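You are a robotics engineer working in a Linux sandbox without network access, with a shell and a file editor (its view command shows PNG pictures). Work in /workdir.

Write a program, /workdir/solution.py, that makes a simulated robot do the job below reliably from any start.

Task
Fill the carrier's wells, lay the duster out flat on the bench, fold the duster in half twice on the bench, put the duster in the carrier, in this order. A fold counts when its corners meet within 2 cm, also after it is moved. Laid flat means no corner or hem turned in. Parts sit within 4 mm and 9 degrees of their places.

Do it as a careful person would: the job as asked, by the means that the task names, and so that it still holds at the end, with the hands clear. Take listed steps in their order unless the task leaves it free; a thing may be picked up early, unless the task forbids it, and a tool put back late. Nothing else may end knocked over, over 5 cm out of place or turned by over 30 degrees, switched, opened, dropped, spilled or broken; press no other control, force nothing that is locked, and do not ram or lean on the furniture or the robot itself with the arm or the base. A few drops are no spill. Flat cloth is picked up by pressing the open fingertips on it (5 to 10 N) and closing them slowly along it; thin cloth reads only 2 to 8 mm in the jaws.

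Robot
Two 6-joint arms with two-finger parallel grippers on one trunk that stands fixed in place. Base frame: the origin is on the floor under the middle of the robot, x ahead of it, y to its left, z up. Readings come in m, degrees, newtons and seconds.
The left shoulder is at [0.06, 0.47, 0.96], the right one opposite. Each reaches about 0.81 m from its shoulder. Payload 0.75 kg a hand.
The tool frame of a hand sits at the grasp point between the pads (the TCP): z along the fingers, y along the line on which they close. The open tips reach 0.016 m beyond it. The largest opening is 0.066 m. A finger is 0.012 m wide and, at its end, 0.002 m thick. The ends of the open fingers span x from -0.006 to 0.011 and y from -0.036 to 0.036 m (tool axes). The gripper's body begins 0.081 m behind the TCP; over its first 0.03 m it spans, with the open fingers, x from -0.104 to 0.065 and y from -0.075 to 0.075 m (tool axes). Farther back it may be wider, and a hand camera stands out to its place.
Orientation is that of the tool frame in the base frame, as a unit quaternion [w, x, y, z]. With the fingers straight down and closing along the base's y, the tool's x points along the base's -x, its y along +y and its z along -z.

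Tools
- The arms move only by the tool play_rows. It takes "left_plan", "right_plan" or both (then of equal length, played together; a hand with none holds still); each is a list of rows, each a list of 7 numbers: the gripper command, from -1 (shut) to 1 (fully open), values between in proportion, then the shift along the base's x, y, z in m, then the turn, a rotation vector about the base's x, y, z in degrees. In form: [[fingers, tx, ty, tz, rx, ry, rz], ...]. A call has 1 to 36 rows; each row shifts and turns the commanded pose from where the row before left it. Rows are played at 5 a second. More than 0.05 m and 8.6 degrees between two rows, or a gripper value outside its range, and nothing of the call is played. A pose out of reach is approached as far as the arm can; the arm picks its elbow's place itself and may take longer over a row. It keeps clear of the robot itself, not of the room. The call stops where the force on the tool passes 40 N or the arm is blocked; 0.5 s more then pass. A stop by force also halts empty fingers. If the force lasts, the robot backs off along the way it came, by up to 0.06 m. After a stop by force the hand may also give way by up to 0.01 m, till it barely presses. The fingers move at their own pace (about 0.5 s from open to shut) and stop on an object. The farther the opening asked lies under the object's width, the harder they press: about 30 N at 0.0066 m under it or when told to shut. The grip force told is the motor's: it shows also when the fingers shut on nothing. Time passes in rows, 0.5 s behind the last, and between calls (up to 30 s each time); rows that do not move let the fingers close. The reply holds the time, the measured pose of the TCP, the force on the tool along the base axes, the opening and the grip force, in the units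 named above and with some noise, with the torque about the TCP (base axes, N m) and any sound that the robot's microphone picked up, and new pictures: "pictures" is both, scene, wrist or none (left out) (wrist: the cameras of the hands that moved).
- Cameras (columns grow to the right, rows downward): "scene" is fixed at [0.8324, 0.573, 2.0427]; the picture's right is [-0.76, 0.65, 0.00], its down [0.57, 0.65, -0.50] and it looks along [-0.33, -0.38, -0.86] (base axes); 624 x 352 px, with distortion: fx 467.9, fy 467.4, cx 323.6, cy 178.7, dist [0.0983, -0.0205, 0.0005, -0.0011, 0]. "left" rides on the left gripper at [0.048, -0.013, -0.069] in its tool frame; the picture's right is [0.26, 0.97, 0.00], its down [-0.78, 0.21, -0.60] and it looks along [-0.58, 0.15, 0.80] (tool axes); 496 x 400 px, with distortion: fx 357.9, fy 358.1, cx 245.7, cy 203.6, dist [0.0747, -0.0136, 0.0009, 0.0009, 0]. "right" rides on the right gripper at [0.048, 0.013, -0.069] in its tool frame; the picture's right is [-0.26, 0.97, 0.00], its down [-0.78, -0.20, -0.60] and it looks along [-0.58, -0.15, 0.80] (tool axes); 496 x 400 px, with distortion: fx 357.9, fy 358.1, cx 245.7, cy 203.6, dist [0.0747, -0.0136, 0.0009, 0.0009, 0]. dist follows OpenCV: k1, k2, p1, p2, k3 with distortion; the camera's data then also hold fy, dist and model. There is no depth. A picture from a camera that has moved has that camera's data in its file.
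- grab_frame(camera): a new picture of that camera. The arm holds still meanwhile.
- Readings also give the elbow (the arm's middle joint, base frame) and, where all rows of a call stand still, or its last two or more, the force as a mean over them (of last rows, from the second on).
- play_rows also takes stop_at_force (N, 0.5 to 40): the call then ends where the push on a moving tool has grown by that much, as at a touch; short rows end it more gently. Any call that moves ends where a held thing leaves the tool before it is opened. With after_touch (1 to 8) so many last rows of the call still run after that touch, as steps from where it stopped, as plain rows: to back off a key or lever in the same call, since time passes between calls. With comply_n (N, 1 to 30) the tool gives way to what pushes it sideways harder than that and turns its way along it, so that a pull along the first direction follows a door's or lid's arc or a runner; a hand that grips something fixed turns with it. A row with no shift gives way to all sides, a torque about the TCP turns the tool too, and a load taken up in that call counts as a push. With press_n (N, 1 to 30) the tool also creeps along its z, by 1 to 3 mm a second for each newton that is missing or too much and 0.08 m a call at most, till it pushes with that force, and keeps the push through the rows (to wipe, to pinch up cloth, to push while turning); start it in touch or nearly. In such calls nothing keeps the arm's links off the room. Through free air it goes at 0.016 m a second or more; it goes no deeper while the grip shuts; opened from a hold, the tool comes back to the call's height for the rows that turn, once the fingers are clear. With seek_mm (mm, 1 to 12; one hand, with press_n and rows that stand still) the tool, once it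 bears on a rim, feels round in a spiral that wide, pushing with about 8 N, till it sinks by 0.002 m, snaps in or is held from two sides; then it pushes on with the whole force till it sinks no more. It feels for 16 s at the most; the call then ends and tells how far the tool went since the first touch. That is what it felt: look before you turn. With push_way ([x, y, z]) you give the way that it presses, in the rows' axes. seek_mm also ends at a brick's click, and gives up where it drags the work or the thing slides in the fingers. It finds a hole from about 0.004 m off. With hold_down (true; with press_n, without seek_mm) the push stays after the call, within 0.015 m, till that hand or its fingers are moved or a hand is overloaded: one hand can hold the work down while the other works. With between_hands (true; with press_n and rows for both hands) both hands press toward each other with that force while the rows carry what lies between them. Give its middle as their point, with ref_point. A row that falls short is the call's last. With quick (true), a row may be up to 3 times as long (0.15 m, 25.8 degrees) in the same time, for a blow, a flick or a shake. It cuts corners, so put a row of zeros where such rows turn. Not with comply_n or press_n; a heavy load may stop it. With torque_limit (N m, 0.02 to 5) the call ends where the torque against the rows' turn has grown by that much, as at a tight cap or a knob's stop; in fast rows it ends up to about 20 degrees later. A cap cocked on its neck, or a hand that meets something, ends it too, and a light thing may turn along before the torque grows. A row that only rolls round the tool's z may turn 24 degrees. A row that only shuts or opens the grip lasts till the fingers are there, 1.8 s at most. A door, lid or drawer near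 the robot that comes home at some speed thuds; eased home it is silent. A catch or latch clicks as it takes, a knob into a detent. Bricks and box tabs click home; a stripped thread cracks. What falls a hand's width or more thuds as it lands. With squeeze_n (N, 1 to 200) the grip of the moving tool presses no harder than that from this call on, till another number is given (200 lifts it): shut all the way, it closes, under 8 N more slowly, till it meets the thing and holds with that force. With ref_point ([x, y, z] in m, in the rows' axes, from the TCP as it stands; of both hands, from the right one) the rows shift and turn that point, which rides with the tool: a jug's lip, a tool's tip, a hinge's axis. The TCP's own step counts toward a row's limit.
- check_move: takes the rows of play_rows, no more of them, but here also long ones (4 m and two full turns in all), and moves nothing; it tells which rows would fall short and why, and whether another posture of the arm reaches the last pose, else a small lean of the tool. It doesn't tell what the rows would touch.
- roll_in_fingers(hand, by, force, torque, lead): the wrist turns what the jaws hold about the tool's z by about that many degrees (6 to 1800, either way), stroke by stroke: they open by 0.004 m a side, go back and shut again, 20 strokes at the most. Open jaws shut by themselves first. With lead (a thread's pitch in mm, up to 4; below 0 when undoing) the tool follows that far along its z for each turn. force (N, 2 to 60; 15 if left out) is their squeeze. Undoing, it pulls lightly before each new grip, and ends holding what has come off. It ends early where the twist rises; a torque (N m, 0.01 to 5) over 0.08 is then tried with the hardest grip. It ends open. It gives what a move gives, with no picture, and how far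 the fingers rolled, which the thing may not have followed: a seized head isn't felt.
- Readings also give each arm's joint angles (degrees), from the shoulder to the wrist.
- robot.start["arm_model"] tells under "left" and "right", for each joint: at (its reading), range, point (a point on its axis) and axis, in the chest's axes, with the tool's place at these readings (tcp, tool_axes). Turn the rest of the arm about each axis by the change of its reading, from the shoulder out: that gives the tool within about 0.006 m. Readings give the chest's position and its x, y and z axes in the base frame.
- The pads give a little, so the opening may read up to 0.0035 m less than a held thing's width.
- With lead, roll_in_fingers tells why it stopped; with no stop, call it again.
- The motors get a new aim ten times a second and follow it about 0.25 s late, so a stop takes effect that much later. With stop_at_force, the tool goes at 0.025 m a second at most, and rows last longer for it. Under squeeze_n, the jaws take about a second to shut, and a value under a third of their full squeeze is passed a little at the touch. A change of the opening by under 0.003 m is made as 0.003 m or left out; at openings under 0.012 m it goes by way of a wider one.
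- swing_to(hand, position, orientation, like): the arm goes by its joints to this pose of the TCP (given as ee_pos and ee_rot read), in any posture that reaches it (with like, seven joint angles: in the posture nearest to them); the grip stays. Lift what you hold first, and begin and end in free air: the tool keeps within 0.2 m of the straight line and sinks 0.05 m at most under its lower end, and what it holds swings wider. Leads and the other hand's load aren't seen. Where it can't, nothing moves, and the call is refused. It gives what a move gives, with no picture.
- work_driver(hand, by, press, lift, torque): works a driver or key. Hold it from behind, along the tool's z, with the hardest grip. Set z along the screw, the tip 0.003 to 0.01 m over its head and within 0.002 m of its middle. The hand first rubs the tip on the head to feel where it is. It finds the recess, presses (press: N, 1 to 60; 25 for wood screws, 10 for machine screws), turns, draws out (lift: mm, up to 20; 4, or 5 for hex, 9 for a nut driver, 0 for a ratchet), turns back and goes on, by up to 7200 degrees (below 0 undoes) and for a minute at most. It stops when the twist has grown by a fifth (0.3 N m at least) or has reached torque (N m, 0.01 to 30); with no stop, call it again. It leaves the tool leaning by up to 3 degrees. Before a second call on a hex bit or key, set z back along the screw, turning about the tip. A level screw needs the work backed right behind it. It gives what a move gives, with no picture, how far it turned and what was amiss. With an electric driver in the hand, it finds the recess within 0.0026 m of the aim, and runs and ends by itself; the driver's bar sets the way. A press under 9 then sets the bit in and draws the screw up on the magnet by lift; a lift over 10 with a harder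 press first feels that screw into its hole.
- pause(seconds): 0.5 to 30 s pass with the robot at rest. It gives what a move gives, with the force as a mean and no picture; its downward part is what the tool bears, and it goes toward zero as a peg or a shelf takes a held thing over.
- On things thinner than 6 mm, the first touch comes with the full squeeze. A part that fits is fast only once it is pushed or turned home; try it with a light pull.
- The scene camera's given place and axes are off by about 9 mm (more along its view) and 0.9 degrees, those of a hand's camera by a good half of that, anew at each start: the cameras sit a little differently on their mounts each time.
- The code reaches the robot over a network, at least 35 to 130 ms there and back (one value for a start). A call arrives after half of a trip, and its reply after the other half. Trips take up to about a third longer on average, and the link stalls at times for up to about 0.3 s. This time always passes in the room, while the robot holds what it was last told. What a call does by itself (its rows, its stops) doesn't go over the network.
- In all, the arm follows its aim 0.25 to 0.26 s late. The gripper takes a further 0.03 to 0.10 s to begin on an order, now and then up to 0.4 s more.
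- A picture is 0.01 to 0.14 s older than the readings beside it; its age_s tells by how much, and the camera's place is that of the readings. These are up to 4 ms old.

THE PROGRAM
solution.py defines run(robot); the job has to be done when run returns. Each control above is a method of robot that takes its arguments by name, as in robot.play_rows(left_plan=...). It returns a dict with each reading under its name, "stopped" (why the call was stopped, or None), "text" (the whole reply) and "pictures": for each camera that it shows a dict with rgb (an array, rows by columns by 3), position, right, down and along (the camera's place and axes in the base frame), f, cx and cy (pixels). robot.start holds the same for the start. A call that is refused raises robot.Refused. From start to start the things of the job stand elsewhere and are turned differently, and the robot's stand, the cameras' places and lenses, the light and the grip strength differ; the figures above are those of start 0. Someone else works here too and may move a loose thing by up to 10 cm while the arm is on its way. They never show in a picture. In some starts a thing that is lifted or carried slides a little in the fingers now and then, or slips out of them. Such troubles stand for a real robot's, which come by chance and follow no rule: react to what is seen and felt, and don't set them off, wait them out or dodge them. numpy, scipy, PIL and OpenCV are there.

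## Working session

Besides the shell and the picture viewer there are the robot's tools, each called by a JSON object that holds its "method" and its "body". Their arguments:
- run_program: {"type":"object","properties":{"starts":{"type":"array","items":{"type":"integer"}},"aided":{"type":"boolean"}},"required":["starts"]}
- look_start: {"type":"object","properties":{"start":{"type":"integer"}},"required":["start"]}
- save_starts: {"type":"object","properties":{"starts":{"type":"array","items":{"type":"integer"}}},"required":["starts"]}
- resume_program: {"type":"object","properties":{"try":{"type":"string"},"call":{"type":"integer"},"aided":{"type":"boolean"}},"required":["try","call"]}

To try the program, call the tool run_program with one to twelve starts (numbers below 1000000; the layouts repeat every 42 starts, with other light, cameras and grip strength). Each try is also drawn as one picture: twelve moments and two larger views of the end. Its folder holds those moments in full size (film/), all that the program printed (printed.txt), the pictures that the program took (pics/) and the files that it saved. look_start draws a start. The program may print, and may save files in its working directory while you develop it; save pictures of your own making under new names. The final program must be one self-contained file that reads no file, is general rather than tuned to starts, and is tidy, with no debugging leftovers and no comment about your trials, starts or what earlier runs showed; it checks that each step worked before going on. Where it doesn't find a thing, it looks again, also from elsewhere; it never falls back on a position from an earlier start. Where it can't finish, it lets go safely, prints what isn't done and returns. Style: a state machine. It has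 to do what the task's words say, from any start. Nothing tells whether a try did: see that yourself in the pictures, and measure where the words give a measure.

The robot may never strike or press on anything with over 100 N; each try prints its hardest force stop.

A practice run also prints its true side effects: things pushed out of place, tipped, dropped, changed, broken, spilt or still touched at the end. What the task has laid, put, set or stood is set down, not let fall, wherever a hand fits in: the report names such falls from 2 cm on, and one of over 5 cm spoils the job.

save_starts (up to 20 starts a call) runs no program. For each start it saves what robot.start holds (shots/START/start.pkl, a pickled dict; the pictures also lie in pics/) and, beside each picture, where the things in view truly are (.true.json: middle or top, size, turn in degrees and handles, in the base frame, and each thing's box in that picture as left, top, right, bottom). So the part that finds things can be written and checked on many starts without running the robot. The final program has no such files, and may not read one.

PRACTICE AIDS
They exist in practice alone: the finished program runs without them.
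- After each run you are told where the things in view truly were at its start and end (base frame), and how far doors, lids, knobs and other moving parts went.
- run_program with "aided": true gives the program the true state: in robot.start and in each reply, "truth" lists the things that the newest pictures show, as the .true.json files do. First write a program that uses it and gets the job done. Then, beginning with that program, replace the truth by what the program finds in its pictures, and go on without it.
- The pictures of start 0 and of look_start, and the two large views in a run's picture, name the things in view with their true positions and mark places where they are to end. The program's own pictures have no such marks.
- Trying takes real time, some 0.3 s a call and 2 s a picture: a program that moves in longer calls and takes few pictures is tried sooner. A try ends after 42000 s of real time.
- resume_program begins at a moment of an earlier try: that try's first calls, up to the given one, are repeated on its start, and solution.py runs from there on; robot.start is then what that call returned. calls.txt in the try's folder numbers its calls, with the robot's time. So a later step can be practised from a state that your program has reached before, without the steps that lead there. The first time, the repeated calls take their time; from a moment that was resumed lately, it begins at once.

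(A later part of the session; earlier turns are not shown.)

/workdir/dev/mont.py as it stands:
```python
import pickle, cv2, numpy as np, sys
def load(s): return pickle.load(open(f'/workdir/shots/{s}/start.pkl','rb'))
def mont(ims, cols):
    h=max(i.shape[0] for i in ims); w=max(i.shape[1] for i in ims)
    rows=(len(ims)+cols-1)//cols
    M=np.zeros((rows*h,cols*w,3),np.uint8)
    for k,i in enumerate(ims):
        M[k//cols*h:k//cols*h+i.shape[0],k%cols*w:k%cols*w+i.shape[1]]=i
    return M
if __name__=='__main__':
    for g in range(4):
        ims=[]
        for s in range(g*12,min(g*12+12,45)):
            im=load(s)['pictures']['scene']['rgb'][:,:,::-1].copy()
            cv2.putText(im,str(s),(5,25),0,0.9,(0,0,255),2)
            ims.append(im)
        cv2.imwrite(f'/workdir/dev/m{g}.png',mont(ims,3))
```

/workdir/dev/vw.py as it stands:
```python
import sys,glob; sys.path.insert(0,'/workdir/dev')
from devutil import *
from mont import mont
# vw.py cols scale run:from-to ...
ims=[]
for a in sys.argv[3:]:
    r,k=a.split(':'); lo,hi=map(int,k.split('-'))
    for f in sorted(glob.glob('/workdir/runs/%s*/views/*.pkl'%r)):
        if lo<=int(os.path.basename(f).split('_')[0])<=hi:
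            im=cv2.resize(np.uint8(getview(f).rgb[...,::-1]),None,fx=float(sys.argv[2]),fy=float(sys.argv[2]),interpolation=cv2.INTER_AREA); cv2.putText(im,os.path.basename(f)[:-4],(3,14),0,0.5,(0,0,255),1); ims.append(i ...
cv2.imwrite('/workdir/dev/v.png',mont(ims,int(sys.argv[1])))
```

```bash
cd /workdir && cat runs/066*/log.txt; python3 dev/vw.py 6 0.5 066_start0:0-400
```

```text
215 fuse pack plan 0.0 cost inf score 0.78 [ 0.5406 -0.0789  0.7649] [ 0.9667  0.0625 -0.248 ] True
215 fuse pack plan 0.7 cost inf score 0.78 [ 0.5406 -0.0789  0.7649] [ 0.9667  0.0625 -0.248 ] True
215 fuse pack plan 2.5 cost 2.94 score 0.78 [ 0.5406 -0.0789  0.7649] [ 0.9667  0.0625 -0.248 ] True
218    near 0.97 [-0.9962 -0.9375  5.1722]
223    in hand 1.00 [ 0.2 -0.3  0.1 -0.3 -0.1 -0.3] 0.0411
227    in hand 0.98 [ 0.4  0.1  0.2  0.4  0.4 -0.4] 0.0411
235    down [-0.9038 -0.5266  3.5368]
239 fuse pack plan 0.0 cost inf score 0.58 [ 0.3956 -0.1078  0.7519] [ 0.4855 -0.8737  0.0307] True
239 fuse pack plan 0.7 cost inf score 0.58 [ 0.3956 -0.1078  0.7519] [ 0.4855 -0.8737  0.0307] True
239 fuse pack plan 2.5 cost 1.37 score 0.58 [ 0.3956 -0.1078  0.7519] [ 0.4855 -0.8737  0.0307] True
242    near 1.00 [-1.4893  1.0199  2.5947]
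247    in hand 1.00 [ 0.1 -0.4  0.7  1.4 -0.9 -1.6] 0.0411
251    in hand 1.00 [-0.1 -0.7 -0.5 -0.1  0.7 -0.3] 0.0411
254    down [-0.0697  0.7697  1.1862]
258 fuse pack plan 0.0 cost inf score 0.54 [ 0.4289 -0.1126  0.7514] [-0.7336 -0.6775  0.0535] True
258 fuse pack plan 0.7 cost inf score 0.54 [ 0.4289 -0.1126  0.7514] [-0.7336 -0.6775  0.0535] True
258 fuse pack plan 2.5 cost 0.68 score 0.54 [ 0.4289 -0.1126  0.7514] [-0.7336 -0.6775  0.0535] True
261    near 1.00 [-0.8005  0.3261  3.7781]
266    in hand 1.00 [-1.3 -1.   0.1  0.6 -0.4 -1.3] 0.0415
270    in hand 1.00 [ 0.  -0.3  0.  -0.2  0.  -0. ] 0.0415
276    down [1.6173 0.4564 0.9592]
280 fuse pack plan 0.0 cost inf score 0.55 [ 0.4302 -0.1128  0.7516] [-0.7347 -0.6763  0.053 ] True
280 fuse pack plan 0.7 cost inf score 0.55 [ 0.4302 -0.1128  0.7516] [-0.7347 -0.6763  0.053 ] True
280 fuse pack plan 2.5 cost 0.65 score 0.55 [ 0.4302 -0.1128  0.7516] [-0.7347 -0.6763  0.053 ] True
283    near 0.98 [-0.7437  0.3308  3.6572]
288    in hand 1.00 [-1.2 -0.8  0.2 -0.2 -0.2 -0.3] 0.0411
292    in hand 1.00 [ 0.2 -0.2  0.1  0.3 -0.3 -0.1] 0.0411
297    down [-0.4519  1.5785  1.4093]
301 fuse pack plan 0.0 cost inf score 0.55 [ 0.4286 -0.1114  0.7512] [-0.7306 -0.6809  0.0513] True
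301 fuse pack plan 0.7 cost inf score 0.55 [ 0.4286 -0.1114  0.7512] [-0.7306 -0.6809  0.0513] True
301 fuse pack plan 2.5 cost 0.71 score 0.55 [ 0.4286 -0.1114  0.7512] [-0.7306 -0.6809  0.0513] True
304    near 0.98 [-0.8999  0.5084  4.1665]
309    in hand 1.00 [-0.9 -1.   0.3 -0.7 -0.6 -2.5] 0.0411
313    in hand 1.00 [ 0.  -0.2 -0.1 -0.4  0.1 -0.1] 0.0411
318    down [-0.6694  0.3346  1.3108]
322 fuse pack plan 0.0 cost inf score 0.53 [ 0.428  -0.1124  0.7513] [-0.7306 -0.6809  0.052 ] True
322 fuse pack plan 0.7 cost inf score 0.53 [ 0.428  -0.1124  0.7513] [-0.7306 -0.6809  0.052 ] True
322 fuse pack plan 2.5 cost 0.68 score 0.53 [ 0.428  -0.1124  0.7513] [-0.7306 -0.6809  0.052 ] True
325    near 0.98 [-0.9134 -0.0074  3.7857]
330    in hand 1.00 [-1.1 -1.2 -0.  -0.9 -0.4 -2.4] 0.0415
334    in hand 1.00 [ 0.  -0.1 -0.1  0.   0.2  0. ] 0.0415
340    down [-0.4016  0.483   1.3472]
344 fuse pack plan 0.0 cost inf score 0.53 [ 0.428  -0.1121  0.7513] [-0.7319 -0.6791  0.0564] True
344 fuse pack plan 0.7 cost inf score 0.53 [ 0.428  -0.1121  0.7513] [-0.7319 -0.6791  0.0564] True
344 fuse pack plan 2.5 cost 0.69 score 0.53 [ 0.428  -0.1121  0.7513] [-0.7319 -0.6791  0.0564] True
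347    near 0.98 [-0.4634  0.5993  3.962 ]
352    in hand 1.00 [-1.2 -0.8  0.3  0.7 -0.3 -1.5] 0.0415
356    in hand 1.00 [ 0.1 -0.5 -0.  -0.  -0.1 -0.1] 0.0415
359    down [ 0.0765 -1.1365  1.1249]
363 fuse pack plan 0.0 cost inf score 0.56 [ 0.4283 -0.1146  0.7514] [-0.7346 -0.6758  0.0611] True
363 fuse pack plan 0.7 cost inf score 0.56 [ 0.4283 -0.1146  0.7514] [-0.7346 -0.6758  0.0611] True
363 fuse pack plan 2.5 cost 0.65 score 0.56 [ 0.4283 -0.1146  0.7514] [-0.7346 -0.6758  0.0611] True
366    near 1.00 [-0.6908  0.4396  3.7539]
371    in hand 1.00 [-1.2 -1.3  0.   1.  -0.3 -2.3] 0.0415
375    in hand 1.00 [ 0.1 -0.3 -0.  -0.2  0.   0. ] 0.0415
381    down [2.8215 0.3012 1.3715]
385 fuse pack plan 0.0 cost inf score 0.56 [ 0.4318 -0.1124  0.7515] [-0.7381 -0.6727  0.0508] True
385 fuse pack plan 0.7 cost inf score 0.56 [ 0.4318 -0.1124  0.7515] [-0.7381 -0.6727  0.0508] True
385 fuse pack plan 2.5 cost 0.68 score 0.56 [ 0.4318 -0.1124  0.7515] [-0.7381 -0.6727  0.0508] True
388    near 0.98 [-0.7397  0.181   3.8477]
393    in hand 1.00 [-1.  -1.   0.2 -1.4 -0.5 -1.7] 0.0415
397    in hand 1.00 [ 0.  -0.4  0.   0.2 -0.  -0.4] 0.0415
403    down [0.7454 0.1235 1.303 ]
407 fuse pack plan 0.0 cost inf score 0.56 [ 0.4293 -0.1128  0.7514] [-0.7333 -0.6778  0.0533] True
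407 fuse pack plan 0.7 cost inf score 0.56 [ 0.4293 -0.1128  0.7514] [-0.7333 -0.6778  0.0533] True
407 fuse pack plan 2.5 cost 0.68 score 0.56 [ 0.4293 -0.1128  0.7514] [-0.7333 -0.6778  0.0533] True
410    near 0.98 [-0.8954  0.4723  4.0867]
415    in hand 1.00 [-0.9 -0.8  0.1  0.3 -0.4 -1.6] 0.0411
419    in hand 1.00 [ 0.2 -0.1  0.   0.5  0.2  0.1] 0.0411
424    down [-1.401   0.7512  1.3544]
428 fuse pack plan 0.0 cost inf score 0.55 [ 0.4275 -0.1125  0.7515] [-0.7344 -0.6765  0.0549] True
428 fuse pack plan 0.7 cost inf score 0.55 [ 0.4275 -0.1125  0.7515] [-0.7344 -0.6765  0.0549] True
428 fuse pack plan 2.5 cost 0.67 score 0.55 [ 0.4275 -0.1125  0.7515] [-0.7344 -0.6765  0.0549] True
431    near 1.00 [-0.6282  0.5214  3.9135]
436    in hand 1.00 [-0.5 -0.7 -0.2  0.9 -0.  -0.4] 0.0411
440    in hand 1.00 [ 0.2 -0.2  0.1  0.1 -0.4 -0.6] 0.0411
446    down [ 1.5126 -0.2713  1.7064]
450 fuse pack plan 0.0 cost inf score 0.58 [ 0.4304 -0.1131  0.7513] [-0.7295 -0.6823  0.0483] True
450 fuse pack plan 0.7 cost inf score 0.58 [ 0.4304 -0.1131  0.7513] [-0.7295 -0.6823  0.0483] True
450 fuse pack plan 2.5 cost 0.68 score 0.58 [ 0.4304 -0.1131  0.7513] [-0.7295 -0.6823  0.0483] True
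453    near 1.00 [-0.6678  0.2313  3.8659]
459    in hand 1.00 [-0.6 -0.7  0.3  1.8 -0.4 -0.9] 0.0411
463    in hand 1.00 [ 0.3 -0.2  0.  -0.  -0.1 -0.2] 0.0411
469    down [1.8653 1.2531 1.0807]
473 fuse pack plan 0.0 cost inf score 0.55 [ 0.4307 -0.1115  0.7515] [-0.7348 -0.6763  0.0514] True
473 fuse pack plan 0.7 cost inf score 0.55 [ 0.4307 -0.1115  0.7515] [-0.7348 -0.6763  0.0514] True
473 fuse pack plan 2.5 cost 0.66 score 0.55 [ 0.4307 -0.1115  0.7515] [-0.7348 -0.6763  0.0514] True
476    near 0.98 [-0.6795  0.163   3.9079]
481    in hand 1.00 [-0.6 -1.   0.   0.9 -0.2 -1.5] 0.0411
485    in hand 1.00 [ 0.1 -0.2  0.  -0.2  0.2 -0.1] 0.0411
491    down [-0.078  -1.8867  0.9674]
495 fuse pack plan 0.0 cost inf score 0.59 [ 0.4286 -0.1155  0.7515] [-0.7334 -0.6776  0.0551] True
495 fuse pack plan 0.7 cost inf score 0.59 [ 0.4286 -0.1155  0.7515] [-0.7334 -0.6776  0.0551] True
495 fuse pack plan 2.5 cost 0.67 score 0.59 [ 0.4286 -0.1155  0.7515] [-0.7334 -0.6776  0.0551] True
498    near 0.98 [-0.603   0.3062  3.632 ]
503    in hand 1.00 [-1.1 -1.2 -0.2 -0.5 -0.1 -2.5] 0.0411
507    in hand 1.00 [ 0.1 -0.2  0.1 -0.  -0.3 -0.2] 0.0411
512    down [-0.021   1.4424  1.692 ]
516 fuse pack plan 0.0 cost inf score 0.54 [ 0.4286 -0.1117  0.7515] [-0.7338 -0.6774  0.0523] True
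516 fuse pack plan 0.7 cost inf score 0.54 [ 0.4286 -0.1117  0.7515] [-0.7338 -0.6774  0.0523] True
516 fuse pack plan 2.5 cost 0.69 score 0.54 [ 0.4286 -0.1117  0.7515] [-0.7338 -0.6774  0.0523] True
519    near 0.98 [-0.564   0.4966  3.4836]
524    in hand 1.00 [-0.9 -1.2  0.3 -1.  -0.3 -1.6] 0.0415
528    in hand 1.00 [-0.1 -0.2  0.  -0.2 -0.3 -0.2] 0.0415
534    down [ 0.2974 -0.8815  1.308 ]
538 fuse pack plan 0.0 cost inf score 0.56 [ 0.4285 -0.114   0.7516] [-0.7347 -0.6755  0.0619] True
538 fuse pack plan 0.7 cost inf score 0.56 [ 0.4285 -0.114   0.7516] [-0.7347 -0.6755  0.0619] True
538 fuse pack plan 2.5 cost 0.63 score 0.56 [ 0.4285 -0.114   0.7516] [-0.7347 -0.6755  0.0619] True
541    near 1.00 [-0.3593  0.4161  3.7385]
546    in hand 1.00 [-0.7 -0.9  0.2  1.4 -0.6 -1.9] 0.0411
550    in hand 1.00 [ 0.2 -0.2  0.   0.1  0.2 -0. ] 0.0411
556    down [-1.8231 -1.1784  1.0521]
560 fuse pack plan 0.0 cost inf score 0.59 [ 0.4266 -0.1147  0.7514] [-0.7366 -0.6738  0.0581] True
560 fuse pack plan 0.7 cost inf score 0.59 [ 0.4266 -0.1147  0.7514] [-0.7366 -0.6738  0.0581] True
560 fuse pack plan 2.5 cost 0.65 score 0.59 [ 0.4266 -0.1147  0.7514] [-0.7366 -0.6738  0.0581] True
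563    near 0.98 [-0.8803  0.4959  3.9215]
568    in hand 1.00 [-1.2 -1.2  0.1 -0.5 -0.2 -2.3] 0.0415
572    in hand 1.00 [ 0.1 -0.3 -0.1  0.1 -0.4 -0. ] 0.0415
578    down [0.7632 1.0423 1.2348]
582 fuse pack plan 0.0 cost inf score 0.55 [ 0.4298 -0.1117  0.7513] [-0.7352 -0.6768  0.0379] True
582 fuse pack plan 0.7 cost inf score 0.55 [ 0.4298 -0.1117  0.7513] [-0.7352 -0.6768  0.0379] True
582 fuse pack plan 2.5 cost 0.69 score 0.55 [ 0.4298 -0.1117  0.7513] [-0.7352 -0.6768  0.0379] True
585    near 1.00 [-1.1877  0.2608  3.9924]
590    in hand 1.00 [-0.1 -0.4 -0.1  0.1 -0.2 17.2] 0.0411
594    in hand 1.00 [ 0.  -0.9  0.  -0.   0.5 -0.1] 0.0411
600    down [1.2422 1.8703 0.7503]
604 fuse pack plan 0.0 cost inf score 0.54 [ 0.4306 -0.1119  0.7517] [-0.7339 -0.6771  0.0546] True
604 fuse pack plan 0.7 cost inf score 0.54 [ 0.4306 -0.1119  0.7517] [-0.7339 -0.6771  0.0546] True
604 fuse pack plan 2.5 cost 0.63 score 0.54 [ 0.4306 -0.1119  0.7517] [-0.7339 -0.6771  0.0546] True
607    near 1.00 [-1.0913  0.3655  3.7258]
612    in hand 1.00 [-0.8 -1.3  0.5 -0.7 -0.7 -1.1] 0.0411
616    in hand 1.00 [ 0.  -0.1 -0.1 -0.4  0.4 -0.2] 0.0411
621    down [0.6926 0.8946 1.3062]
625 fuse pack plan 0.0 cost inf score 0.54 [ 0.4297 -0.1127  0.7513] [-0.7352 -0.6753  0.0588] True
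625 fuse pack plan 0.7 cost inf score 0.54 [ 0.4297 -0.1127  0.7513] [-0.7352 -0.6753  0.0588] True
625 fuse pack plan 2.5 cost 0.70 score 0.54 [ 0.4297 -0.1127  0.7513] [-0.7352 -0.6753  0.0588] True
628    near 0.98 [-0.612   0.5928  3.8054]
633    in hand 1.00 [-1.2 -1.  -0.2 -0.   0.2 -1.7] 0.0415
637    in hand 1.00 [-0.1 -0.2  0.1  0.2 -0.5  0.2] 0.0415
642    down [-1.0044  0.8391  1.1644]
646 fuse pack plan 0.0 cost inf score 0.53 [ 0.4278 -0.112   0.7513] [-0.7296 -0.6816  0.0556] True
646 fuse pack plan 0.7 cost inf score 0.53 [ 0.4278 -0.112   0.7513] [-0.7296 -0.6816  0.0556] True
646 fuse pack plan 2.5 cost 0.68 score 0.53 [ 0.4278 -0.112   0.7513] [-0.7296 -0.6816  0.0556] True
649    near 0.98 [-0.7339  0.4429  3.9162]
654    in hand 1.00 [-0.8 -1.1 -0.1  0.6 -0.1 -1.6] 0.0411
658    in hand 1.00 [ 0.1 -0.1 -0.   0.1  0.2  0.1] 0.0411
661    down [-0.3115 -1.2808  0.8611]
665 fuse pack plan 0.0 cost inf score 0.59 [ 0.4285 -0.115   0.7511] [-0.7234 -0.6886  0.0514] True
665 fuse pack plan 0.7 cost inf score 0.59 [ 0.4285 -0.115   0.7511] [-0.7234 -0.6886  0.0514] True
665 fuse pack plan 2.5 cost 0.69 score 0.59 [ 0.4285 -0.115   0.7511] [-0.7234 -0.6886  0.0514] True
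668    near 0.98 [-1.1644  0.1829  4.1295]
674    in hand 1.00 [-0.6 -0.4  0.   0.6 -0.2  0.5] 0.0411
678    in hand 1.00 [ 0.2 -0.2  0.   0.2 -0.1 -0.2] 0.0411
681    down [1.1817 0.0803 1.396 ]
685 fuse pack plan 0.0 cost inf score 0.54 [ 0.4301 -0.1128  0.7516] [-0.7379 -0.6723  0.0591] True
685 fuse pack plan 0.7 cost inf score 0.54 [ 0.4301 -0.1128  0.7516] [-0.7379 -0.6723  0.0591] True
685 fuse pack plan 2.5 cost 0.65 score 0.54 [ 0.4301 -0.1128  0.7516] [-0.7379 -0.6723  0.0591] True
688    near 0.98 [-0.4442  0.191   3.727 ]
693    in hand 1.00 [-1.2 -1.1  0.2  1.2 -0.4 -1.4] 0.0415
697    in hand 1.00 [ 0.1 -0.2  0.  -0.1 -0.3 -0.1] 0.0415
703    down [1.1044 1.3382 1.2026]
707 fuse pack plan 0.0 cost inf score 0.53 [ 0.4298 -0.1116  0.7514] [-0.7271 -0.6844  0.0535] True
707 fuse pack plan 0.7 cost inf score 0.53 [ 0.4298 -0.1116  0.7514] [-0.7271 -0.6844  0.0535] True
707 fuse pack plan 2.5 cost 0.65 score 0.53 [ 0.4298 -0.1116  0.7514] [-0.7271 -0.6844  0.0535] True
710    near 0.98 [-0.6652  0.4504  3.8985]
715    in hand 1.00 [-1.2 -1.4  0.1 -0.8 -0.6 -1.7] 0.0411
719    in hand 1.00 [ 0.1 -0.1 -0.1 -0.1  0.5  0.2] 0.0411
722    down [-0.7479 -0.0872  1.0741]
726 fuse pack plan 0.0 cost inf score 0.57 [ 0.4282 -0.1135  0.7514] [-0.7353 -0.6749  0.0617] True
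726 fuse pack plan 0.7 cost inf score 0.57 [ 0.4282 -0.1135  0.7514] [-0.7353 -0.6749  0.0617] True
726 fuse pack plan 2.5 cost 0.67 score 0.57 [ 0.4282 -0.1135  0.7514] [-0.7353 -0.6749  0.0617] True
729    near 0.98 [-0.6845  0.4351  3.9259]
734    in hand 1.00 [-1.2 -1.3  0.3 -0.1 -0.6 -1.9] 0.0415
736    STOP row 1 (right hand): the held thing left the tool; the commanded pose is now the
737 place_part: the fuse pack slipped out of the fingers
742 fuse pack plan 0.0 cost inf score 0.52 [ 0.4296 -0.1151  0.7515] [-0.7339 -0.6757  0.0695] True
742 fuse pack plan 0.7 cost inf score 0.52 [ 0.4296 -0.1151  0.7515] [-0.7339 -0.6757  0.0695] True
742 fuse pack plan 2.5 cost 0.67 score 0.52 [ 0.4296 -0.1151  0.7515] [-0.7339 -0.6757  0.0695] True
745    near 0.98 [-0.571   0.1728  3.6946]
750    in hand 1.00 [-1.2 -1.5  0.2  0.5 -0.3 -1.9] 0.0411
754    in hand 1.00 [ 0.1 -0.   0.1  0.4 -0.3  0.3] 0.0411
760    down [-1.1673  0.4828  1.3485]
764 fuse pack plan 0.0 cost inf score 0.56 [ 0.4278 -0.1123  0.7517] [-0.731  -0.6802  0.0545] True
764 fuse pack plan 0.7 cost inf score 0.56 [ 0.4278 -0.1123  0.7517] [-0.731  -0.6802  0.0545] True
764 fuse pack plan 2.5 cost 0.65 score 0.56 [ 0.4278 -0.1123  0.7517] [-0.731  -0.6802  0.0545] True
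767    near 0.98 [-0.4535  0.2838  3.5065]
772    in hand 1.00 [-0.6 -1.   0.1 -0.2 -0.4 -0.9] 0.0411
776    in hand 1.00 [ 0.2 -0.2 -0.   0.1  0.   0.4] 0.0411
781    down [-0.0292  0.871   1.2215]
785 fuse pack plan 0.0 cost inf score 0.56 [ 0.4287 -0.1124  0.7515] [-0.7355 -0.6753  0.0554] True
785 fuse pack plan 0.7 cost inf score 0.56 [ 0.4287 -0.1124  0.7515] [-0.7355 -0.6753  0.0554] True
785 fuse pack plan 2.5 cost 0.67 score 0.56 [ 0.4287 -0.1124  0.7515] [-0.7355 -0.6753  0.0554] True
788    near 0.98 [-0.6032  0.5452  3.8272]
793    in hand 1.00 [-0.6 -1.  -0.3  0.5 -0.1 -1.6] 0.0411
797    in hand 1.00 [ 0.2 -0.5  0.  -0.   0.2 -0.5] 0.0411
800    down [-1.236   0.2749  1.0097]
804 fuse pack plan 0.0 cost inf score 0.56 [ 0.428  -0.1128  0.7513] [-0.7308 -0.6804  0.0551] True
804 fuse pack plan 0.7 cost inf score 0.56 [ 0.428  -0.1128  0.7513] [-0.7308 -0.6804  0.0551] True
804 fuse pack plan 2.5 cost 0.66 score 0.56 [ 0.428  -0.1128  0.7513] [-0.7308 -0.6804  0.0551] True
807    near 1.00 [-1.0468  0.2385  4.1082]
812    in hand 1.00 [-0.8 -1.6  0.2 -1.5 -0.4 -2.6] 0.0411
816    in hand 1.00 [ 0.   0.1 -0.   0.3  0.   0.6] 0.0411
819    down [ 0.4724 -0.0116  1.0212]
823 fuse pack plan 0.0 cost inf score 0.58 [ 0.4292 -0.1135  0.7514] [-0.7324 -0.6788  0.053 ] True
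823 fuse pack plan 0.7 cost inf score 0.58 [ 0.4292 -0.1135  0.7514] [-0.7324 -0.6788  0.053 ] True
823 fuse pack plan 2.5 cost 0.68 score 0.58 [ 0.4292 -0.1135  0.7514] [-0.7324 -0.6788  0.053 ] True
826    near 0.98 [-0.8157  0.1292  4.2423]
831    in hand 1.00 [-0.9 -1.   0.1  0.2 -0.1 -0.9] 0.0411
835    in hand 1.00 [ 0.1 -0.1 -0.   0.1 -0.1 -0. ] 0.0411
839    down [1.6533 1.1588 1.1082]
< truncated lines 211-893 >
...76  0.3813  4.1766]
2862    in hand 1.00 [-0.5 -1.1  0.1  0.2 -0.4 -1.1] 0.0411
2866    in hand 1.00 [ 0.1 -0.3 -0.  -0.1 -0.  -0.2] 0.0411
2871    down [ 0.5946 -1.1088  1.2393]
2875 fuse pack plan 0.0 cost inf score 0.56 [ 0.4291 -0.1144  0.7515] [-0.7335 -0.6773  0.0562] True
2875 fuse pack plan 0.7 cost inf score 0.56 [ 0.4291 -0.1144  0.7515] [-0.7335 -0.6773  0.0562] True
2875 fuse pack plan 2.5 cost 0.66 score 0.56 [ 0.4291 -0.1144  0.7515] [-0.7335 -0.6773  0.0562] True
2878    near 1.00 [-0.5993  0.5114  4.0577]
2883    in hand 1.00 [-0.5 -0.9 -0.   0.3  0.  -1. ] 0.0411
2887    in hand 1.00 [ 0.2 -0.2  0.2 -0.3 -0.3 -0.3] 0.0411
2893    down [0.0827 0.1346 1.7421]
2897 fuse pack plan 0.0 cost inf score 0.56 [ 0.4289 -0.1128  0.7513] [-0.7278 -0.684   0.0485] True
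2897 fuse pack plan 0.7 cost inf score 0.56 [ 0.4289 -0.1128  0.7513] [-0.7278 -0.684   0.0485] True
2897 fuse pack plan 2.5 cost 0.70 score 0.56 [ 0.4289 -0.1128  0.7513] [-0.7278 -0.684   0.0485] True
2900    near 1.00 [-1.0891  0.3998  4.0312]
2905    in hand 1.00 [-0.6 -1.1  0.1  0.8 -0.1 -1.7] 0.0411
2909    in hand 1.00 [ 0.2 -0.3  0.  -0.1 -0.5 -0.4] 0.0411
2915    down [1.5254 1.5269 1.724 ]
2919 fuse pack plan 0.0 cost inf score 0.53 [ 0.4301 -0.1116  0.7515] [-0.7321 -0.6787  0.0583] True
2919 fuse pack plan 0.7 cost inf score 0.53 [ 0.4301 -0.1116  0.7515] [-0.7321 -0.6787  0.0583] True
2919 fuse pack plan 2.5 cost 0.65 score 0.53 [ 0.4301 -0.1116  0.7515] [-0.7321 -0.6787  0.0583] True
2922    near 0.98 [-0.9056  0.2902  3.9303]
2929    in hand 0.98 [-0.6 -0.1 -0.3  2.1 -0.1  2. ] 0.0411
2933    in hand 1.00 [ 0.2 -0.1  0.   0.1 -0.3  0.2] 0.0411
2938    down [-0.5186 -1.3763  0.9418]
2942 fuse pack plan 0.0 cost inf score 0.57 [ 0.4286 -0.1142  0.7515] [-0.7327 -0.6787  0.0495] True
2942 fuse pack plan 0.7 cost inf score 0.57 [ 0.4286 -0.1142  0.7515] [-0.7327 -0.6787  0.0495] True
2942 fuse pack plan 2.5 cost 0.65 score 0.57 [ 0.4286 -0.1142  0.7515] [-0.7327 -0.6787  0.0495] True
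2945    near 1.00 [-0.8268  0.4138  3.7416]
2952    in hand 1.00 [-0.5 -1.4 -0.5 -2.1 -0.1  0.1] 0.0411
2956    in hand 1.00 [-0.1 -0.3  0.  -0.1  0.   0.2] 0.0411
2961    down [0.4226 0.8337 0.8718]
2965 fuse pack plan 0.0 cost inf score 0.56 [ 0.4291 -0.1124  0.7514] [-0.7299 -0.6817  0.0515] True
2965 fuse pack plan 0.7 cost inf score 0.56 [ 0.4291 -0.1124  0.7514] [-0.7299 -0.6817  0.0515] True
2965 fuse pack plan 2.5 cost 0.68 score 0.56 [ 0.4291 -0.1124  0.7514] [-0.7299 -0.6817  0.0515] True
2968    near 0.98 [-0.6765  0.48    3.7931]
2973    in hand 1.00 [-0.8 -1.3  0.2 -1.  -0.2 -2.2] 0.0411
2977    in hand 1.00 [ 0.2 -0.1  0.1  0.1 -0.4  0.1] 0.0411
2983    down [-1.6021 -0.4048  0.9718]
2987 fuse pack plan 0.0 cost inf score 0.53 [ 0.4271 -0.1137  0.7515] [-0.7332 -0.677   0.0637] True
2987 fuse pack plan 0.7 cost inf score 0.53 [ 0.4271 -0.1137  0.7515] [-0.7332 -0.677   0.0637] True
2987 fuse pack plan 2.5 cost 0.65 score 0.53 [ 0.4271 -0.1137  0.7515] [-0.7332 -0.677   0.0637] True
2990    near 1.00 [-0.6182  0.7309  3.7153]
2995    in hand 1.00 [-0.5 -0.8  0.   1.6 -0.4 -0.8] 0.0411
2999    in hand 1.00 [ 0.1 -0.4  0.1  0.1 -0.   0.1] 0.0411
3002    down [-0.892  -0.0044  0.5604]
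3006 fuse pack plan 0.0 cost inf score 0.57 [ 0.4278 -0.1131  0.7516] [-0.7326 -0.6784  0.0559] True
3006 fuse pack plan 0.7 cost inf score 0.57 [ 0.4278 -0.1131  0.7516] [-0.7326 -0.6784  0.0559] True
3006 fuse pack plan 2.5 cost 0.64 score 0.57 [ 0.4278 -0.1131  0.7516] [-0.7326 -0.6784  0.0559] True
3009    near 0.98 [-0.7647  0.536   3.5345]
3014    in hand 1.00 [-0.7 -1.4 -0.3 -1.4 -0.1 -2.8] 0.0411
3018    in hand 1.00 [ 0.1 -0.2  0.  -0.  -0.   0.1] 0.0411
3021    down [ 0.0841 -0.2841  1.275 ]
3025 fuse pack plan 0.0 cost inf score 0.57 [ 0.4285 -0.1132  0.7513] [-0.7313 -0.6797  0.0565] True
3025 fuse pack plan 0.7 cost inf score 0.57 [ 0.4285 -0.1132  0.7513] [-0.7313 -0.6797  0.0565] True
3025 fuse pack plan 2.5 cost 0.69 score 0.57 [ 0.4285 -0.1132  0.7513] [-0.7313 -0.6797  0.0565] True
3028    near 0.98 [-0.7711  0.4923  4.0914]
3033    in hand 1.00 [-1.3 -0.7  0.2  1.2 -0.6  0.3] 0.0411
3037    in hand 1.00 [ 0.1 -0.3  0.1 -0.3  0.2 -0.5] 0.0411
3043    down [2.6448 2.5782 1.6386]
3047 fuse pack plan 0.0 cost inf score 0.54 [ 0.4317 -0.1104  0.7514] [-0.7291 -0.6836  0.0328] True
3047 fuse pack plan 0.7 cost inf score 0.54 [ 0.4317 -0.1104  0.7514] [-0.7291 -0.6836  0.0328] True
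3047 fuse pack plan 2.5 cost 0.68 score 0.54 [ 0.4317 -0.1104  0.7514] [-0.7291 -0.6836  0.0328] True
3050    near 0.98 [-0.8201 -0.0539  3.9281]
3055    in hand 1.00 [-0.8 -0.8  0.   1.  -0.3 -0.8] 0.0411
3059    in hand 1.00 [ 0.1 -0.1  0.1  0.5  0.  -0.2] 0.0411
3065    down [0.461  1.7171 1.1434]
3069 fuse pack plan 0.0 cost inf score 0.53 [ 0.4294 -0.1111  0.7518] [-0.7338 -0.677   0.0573] True
3069 fuse pack plan 0.7 cost inf score 0.53 [ 0.4294 -0.1111  0.7518] [-0.7338 -0.677   0.0573] True
3069 fuse pack plan 2.5 cost 0.63 score 0.53 [ 0.4294 -0.1111  0.7518] [-0.7338 -0.677   0.0573] True
3072    near 1.00 [-0.3652  0.247   3.5595]
3077    in hand 1.00 [-0.8 -1.5  0.   1.  -0.3 -1.7] 0.0411
3081    in hand 1.00 [ 0.2 -0.2  0.1 -0.2  0.1  0.1] 0.0411
3085    down [ 1.2097 -0.2552  1.3323]
3089 fuse pack plan 0.0 cost inf score 0.58 [ 0.43   -0.1133  0.7517] [-0.7294 -0.6819  0.0548] True
3089 fuse pack plan 0.7 cost inf score 0.58 [ 0.43   -0.1133  0.7517] [-0.7294 -0.6819  0.0548] True
3089 fuse pack plan 2.5 cost 0.64 score 0.58 [ 0.43   -0.1133  0.7517] [-0.7294 -0.6819  0.0548] True
3092    near 0.98 [-0.7076  0.3724  3.6426]
3097    in hand 1.00 [-1.1 -1.   0.1  1.2 -0.5 -2. ] 0.0415
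3101    in hand 1.00 [ 0.2 -0.3 -0.   0.2  0.2  0.3] 0.0415
3106    down [-0.3143  0.0129  0.8114]
3110 fuse pack plan 0.0 cost inf score 0.57 [ 0.4285 -0.1132  0.7514] [-0.73   -0.6815  0.0511] True
3110 fuse pack plan 0.7 cost inf score 0.57 [ 0.4285 -0.1132  0.7514] [-0.73   -0.6815  0.0511] True
3110 fuse pack plan 2.5 cost 0.66 score 0.57 [ 0.4285 -0.1132  0.7514] [-0.73   -0.6815  0.0511] True
3113    near 0.98 [-0.8531  0.6551  3.7277]
3118    in hand 1.00 [-1.  -0.9 -0.  -0.5 -0.1 -0.3] 0.0415
3122    in hand 1.00 [ 0.  -0.3  0.  -0.4 -0.1 -0.2] 0.0415
3127    down [0.9398 2.3554 3.703 ]
3131 fuse pack plan 0.0 cost inf score 0.55 [ 0.4299 -0.1109  0.7516] [-0.7288 -0.6828  0.0515] True
3131 fuse pack plan 0.7 cost inf score 0.55 [ 0.4299 -0.1109  0.7516] [-0.7288 -0.6828  0.0515] True
3131 fuse pack plan 2.5 cost 0.66 score 0.55 [ 0.4299 -0.1109  0.7516] [-0.7288 -0.6828  0.0515] True
3134    near 1.00 [-0.6839  0.4387  3.7286]
3140    in hand 1.00 [-0.6 -0.9  0.2  0.6 -0.6 -0.1] 0.0411
3144    in hand 1.00 [ 0.1 -0.2  0.1  0.1  0.2 -0.2] 0.0411
3148    down [0.275  0.1441 1.14  ]
3152 fuse pack plan 0.0 cost inf score 0.56 [ 0.4286 -0.113   0.7514] [-0.7326 -0.678   0.0598] True
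3152 fuse pack plan 0.7 cost inf score 0.56 [ 0.4286 -0.113   0.7514] [-0.7326 -0.678   0.0598] True
3152 fuse pack plan 2.5 cost 0.67 score 0.56 [ 0.4286 -0.113   0.7514] [-0.7326 -0.678   0.0598] True
3155    near 0.98 [-0.3894  0.3779  3.7968]
3160    in hand 1.00 [-0.4 -0.8  0.1  1.8 -0.3 -0.7] 0.0411
3162    STOP row 1 (right hand): the held thing left the tool; the commanded pose is now the
3163 place_part: the fuse pack slipped out of the fingers
3168 fuse pack plan 0.0 cost inf score 0.53 [ 0.4302 -0.1122  0.7518] [-0.7387 -0.6729  0.038 ] True
3168 fuse pack plan 0.7 cost inf score 0.53 [ 0.4302 -0.1122  0.7518] [-0.7387 -0.6729  0.038 ] True
3168 fuse pack plan 2.5 cost 0.63 score 0.53 [ 0.4302 -0.1122  0.7518] [-0.7387 -0.6729  0.038 ] True
3171    near 0.98 [-1.0001 -0.0216  3.4532]
3177    in hand 1.00 [-0.5 -0.9 -0.3  0.1 -0.4 -1.3] 0.0411
3181    in hand 1.00 [ 0.2 -0.4  0.1  0.3  0.2  0.1] 0.0411
3185    down [-0.1412  0.3621  1.25  ]
3189 fuse pack plan 0.0 cost inf score 0.57 [ 0.4289 -0.1125  0.7514] [-0.7366 -0.675   0.0418] True
3189 fuse pack plan 0.7 cost inf score 0.57 [ 0.4289 -0.1125  0.7514] [-0.7366 -0.675   0.0418] True
3189 fuse pack plan 2.5 cost 0.71 score 0.57 [ 0.4289 -0.1125  0.7514] [-0.7366 -0.675   0.0418] True
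3192    near 0.98 [-0.7229  0.179   3.7432]
3197    in hand 1.00 [-1.3 -1.5  0.1 -0.7 -0.3 -2.6] 0.0415
3201    in hand 1.00 [ 0.3 -0.2  0.1 -0.2 -0.2 -0.1] 0.0415
3204    down [ 0.8127 -0.7775  1.065 ]
3208 fuse pack plan 0.0 cost inf score 0.57 [ 0.4292 -0.1135  0.7514] [-0.7336 -0.6774  0.0544] True
3208 fuse pack plan 0.7 cost inf score 0.57 [ 0.4292 -0.1135  0.7514] [-0.7336 -0.6774  0.0544] True
3208 fuse pack plan 2.5 cost 0.67 score 0.57 [ 0.4292 -0.1135  0.7514] [-0.7336 -0.6774  0.0544] True
3211    near 1.00 [-0.8951  0.4091  3.8133]
3216    in hand 1.00 [-1.  -1.   0.1 -1.4 -0.3 -2.5] 0.0415
3220    in hand 1.00 [-0.  -0.3  0.1 -0.1 -0.1 -0. ] 0.0415
3225    down [0.3109 1.3405 1.1794]
3229 fuse pack plan 0.0 cost inf score 0.56 [ 0.4291 -0.1111  0.7515] [-0.7309 -0.6805  0.0519] True
3229 fuse pack plan 0.7 cost inf score 0.56 [ 0.4291 -0.1111  0.7515] [-0.7309 -0.6805  0.0519] True
3229 fuse pack plan 2.5 cost 0.68 score 0.56 [ 0.4291 -0.1111  0.7515] [-0.7309 -0.6805  0.0519] True
3232    near 0.98 [-0.8558  0.3101  3.824 ]
3237    in hand 1.00 [-0.8 -1.3  0.4 -1.6 -0.6 -3. ] 0.0411
3241    in hand 1.00 [ 0.1 -0.2  0.1  0.1 -0.2  0.2] 0.0411
3247    down [-0.3457 -0.5144  0.8565]
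3251 fuse pack plan 0.0 cost inf score 0.57 [ 0.4278 -0.1139  0.751 ] [-0.7272 -0.6845  0.0522] True
3251 fuse pack plan 0.7 cost inf score 0.57 [ 0.4278 -0.1139  0.751 ] [-0.7272 -0.6845  0.0522] True
3251 fuse pack plan 2.5 cost 0.69 score 0.57 [ 0.4278 -0.1139  0.751 ] [-0.7272 -0.6845  0.0522] True
3254    near 1.00 [-0.9275  0.3592  4.2549]
3259    in hand 1.00 [-1.5 -1.4 -0.1 -0.4 -0.4 -1.2] 0.0411
3263    in hand 1.00 [ 0.1 -0.1  0.   0.3 -0.2  0.2] 0.0411
3266    down [1.0845 0.6048 1.0138]
3270 fuse pack plan 0.0 cost inf score 0.53 [ 0.4298 -0.1123  0.7516] [-0.7339 -0.6767  0.0587] True
3270 fuse pack plan 0.7 cost inf score 0.53 [ 0.4298 -0.1123  0.7516] [-0.7339 -0.6767  0.0587] True
3270 fuse pack plan 2.5 cost 0.65 score 0.53 [ 0.4298 -0.1123  0.7516] [-0.7339 -0.6767  0.0587] True
3273    near 0.98 [-0.6731  0.2016  3.8083]
3278    in hand 1.00 [-1.5 -1.3  0.3  0.4 -0.6 -1. ] 0.0415
3282    in hand 1.00 [ 0.1 -0.1 -0.1 -0.3  0.3 -0.4] 0.0415
3288    down [2.7007 1.5138 1.5852]
3292 fuse pack plan 0.0 cost inf score 0.55 [ 0.4312 -0.1118  0.7515] [-0.7361 -0.6749  0.0515] True
3292 fuse pack plan 0.7 cost inf score 0.55 [ 0.4312 -0.1118  0.7515] [-0.7361 -0.6749  0.0515] True
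3292 fuse pack plan 2.5 cost 0.67 score 0.55 [ 0.4312 -0.1118  0.7515] [-0.7361 -0.6749  0.0515] True
3295    near 0.98 [-0.4312  0.3316  3.6039]
3300    in hand 1.00 [-0.9 -1.3 -0.3  0.6 -0.  -1.1] 0.0415
3304    in hand 1.00 [ 0.2 -0.1  0.  -0.3  0.  -0. ] 0.0415
3308    down [1.0542 0.4843 1.5962]
3312 fuse pack plan 0.0 cost inf score 0.57 [ 0.43   -0.1129  0.7514] [-0.7334 -0.6779  0.0504] True
3312 fuse pack plan 0.7 cost inf score 0.57 [ 0.43   -0.1129  0.7514] [-0.7334 -0.6779  0.0504] True
3312 fuse pack plan 2.5 cost 0.64 score 0.57 [ 0.43   -0.1129  0.7514] [-0.7334 -0.6779  0.0504] True
3315    near 1.00 [-0.7456  0.3372  3.833 ]
3321    in hand 0.98 [-1.1 -0.4  0.1  2.4 -0.4  0.5] 0.0415
3325    in hand 1.00 [ 0.1 -0.1  0.1  0.3 -0.2  0. ] 0.0415
3328    down [-0.4925 -0.321   0.848 ]
3332 fuse pack plan 0.0 cost inf score 0.57 [ 0.4282 -0.1131  0.7515] [-0.7322 -0.6792  0.0499] True
3332 fuse pack plan 0.7 cost inf score 0.57 [ 0.4282 -0.1131  0.7515] [-0.7322 -0.6792  0.0499] True
3332 fuse pack plan 2.5 cost 0.65 score 0.57 [ 0.4282 -0.1131  0.7515] [-0.7322 -0.6792  0.0499] True
3335    near 0.98 [-0.7172  0.3661  3.5589]
3340    in hand 1.00 [-1.1 -1.4 -0.2 -1.1 -0.2 -1.2] 0.0411
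3344    in hand 1.00 [ 0.2 -0.1  0.  -0.1  0.  -0.2] 0.0411
3348    down [0.7248 0.4916 1.4047]
3352 fuse pack plan 0.0 cost inf score 0.55 [ 0.4293 -0.1126  0.7513] [-0.7323 -0.6787  0.0563] True
3352 fuse pack plan 0.7 cost inf score 0.55 [ 0.4293 -0.1126  0.7513] [-0.7323 -0.6787  0.0563] True
3352 fuse pack plan 2.5 cost 0.68 score 0.55 [ 0.4293 -0.1126  0.7513] [-0.7323 -0.6787  0.0563] True
3355    near 0.98 [-0.4195  0.4529  3.9145]
3360    in hand 1.00 [-1.1 -1.1 -0.1  1.1 -0.2 -2. ] 0.0415
3364    in hand 1.00 [ 0.2 -0.2 -0.   0.1 -0.3 -0.2] 0.0415
3370    down [-0.9374  1.4591  1.2417]
3374 fuse pack plan 0.0 cost inf score 0.52 [ 0.4277 -0.111   0.7511] [-0.7276 -0.6835  0.0588] True
3374 fuse pack plan 0.7 cost inf score 0.52 [ 0.4277 -0.111   0.7511] [-0.7276 -0.6835  0.0588] True
3374 fuse pack plan 2.5 cost 0.68 score 0.52 [ 0.4277 -0.111   0.7511] [-0.7276 -0.6835  0.0588] True
3377    near 1.00 [-0.8857  0.3624  4.1448]
3383    in hand 1.00 [-0.9 -0.6  0.   1.8 -0.3 -0.2] 0.0415
3387    in hand 1.00 [-0.  -0.1  0.1 -0.2 -0.2  0.2] 0.0415
3393    down [ 0.3561 -0.3496  1.0009]
3397 fuse pack plan 0.0 cost inf score 0.56 [ 0.4285 -0.1137  0.7515] [-0.7347 -0.6766  0.0494] True
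3397 fuse pack plan 0.7 cost inf score 0.56 [ 0.4285 -0.1137  0.7515] [-0.7347 -0.6766  0.0494] True
3397 fuse pack plan 2.5 cost 0.65 score 0.56 [ 0.4285 -0.1137  0.7515] [-0.7347 -0.6766  0.0494] True
3400    near 0.98 [-0.9789  0.5237  4.1138]
3407    in hand 1.00 [-0.6 -1.1 -0.2 -2.4 -0.1  0.4] 0.0411
3411    in hand 1.00 [ 0.2 -0.1 -0.1 -0.2 -0.2 -0.1] 0.0411
3415    down [ 1.2728 -0.4141  1.1471]
3419 fuse pack plan 0.0 cost inf score 0.57 [ 0.43   -0.1134  0.751 ] [-0.7313 -0.6796  0.0583] True
3419 fuse pack plan 0.7 cost inf score 0.57 [ 0.43   -0.1134  0.751 ] [-0.7313 -0.6796  0.0583] True
3419 fuse pack plan 2.5 cost 0.73 score 0.57 [ 0.43   -0.1134  0.751 ] [-0.7313 -0.6796  0.0583] True
3422    near 0.98 [-0.9347  0.3642  4.1119]
3427    in hand 1.00 [-0.7 -0.9  0.1  1.7 -0.3  0.2] 0.0411
3431    in hand 1.00 [ 0.1 -0.1  0.1 -0.2 -0.  -0.1] 0.0411
3434    down [-0.2628 -0.9365  0.7171]
3438 fuse pack plan 0.0 cost inf score 0.58 [ 0.4285 -0.1143  0.7513] [-0.7275 -0.684   0.0533] True
3438 fuse pack plan 0.7 cost inf score 0.58 [ 0.4285 -0.1143  0.7513] [-0.7275 -0.684   0.0533] True
3438 fuse pack plan 2.5 cost 0.66 score 0.58 [ 0.4285 -0.1143  0.7513] [-0.7275 -0.684   0.0533] True
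3441    near 0.98 [-1.0901  0.4232  3.6587]
3446    in hand 1.00 [-1.1 -1.3  0.3 -0.6 -0.4 -1.7] 0.0411
3450    in hand 1.00 [ 0.1 -0.2 -0.1 -0.2 -0.1  0. ] 0.0411
3456    down [3.5017 1.5859 1.5882]
3460 fuse pack plan 0.0 cost inf score 0.53 [ 0.4325 -0.1111  0.7513] [-0.7366 -0.6745  0.0484] True
3460 fuse pack plan 0.7 cost inf score 0.53 [ 0.4325 -0.1111  0.7513] [-0.7366 -0.6745  0.0484] True
3460 fuse pack plan 2.5 cost 0.69 score 0.53 [ 0.4325 -0.1111  0.7513] [-0.7366 -0.6745  0.0484] True
3463    near 1.00 [-1.0716  0.0014  4.1398]
3469    in hand 1.00 [-0.2 -0.5  0.2  1.  -0.6 -0.8] 0.0411
3471    STOP row 1 (right hand): the held thing left the tool; the commanded pose is now the
3472 place_part: the fuse pack slipped out of the fingers
3473 CHECKPOINT filledb_0 3473
```

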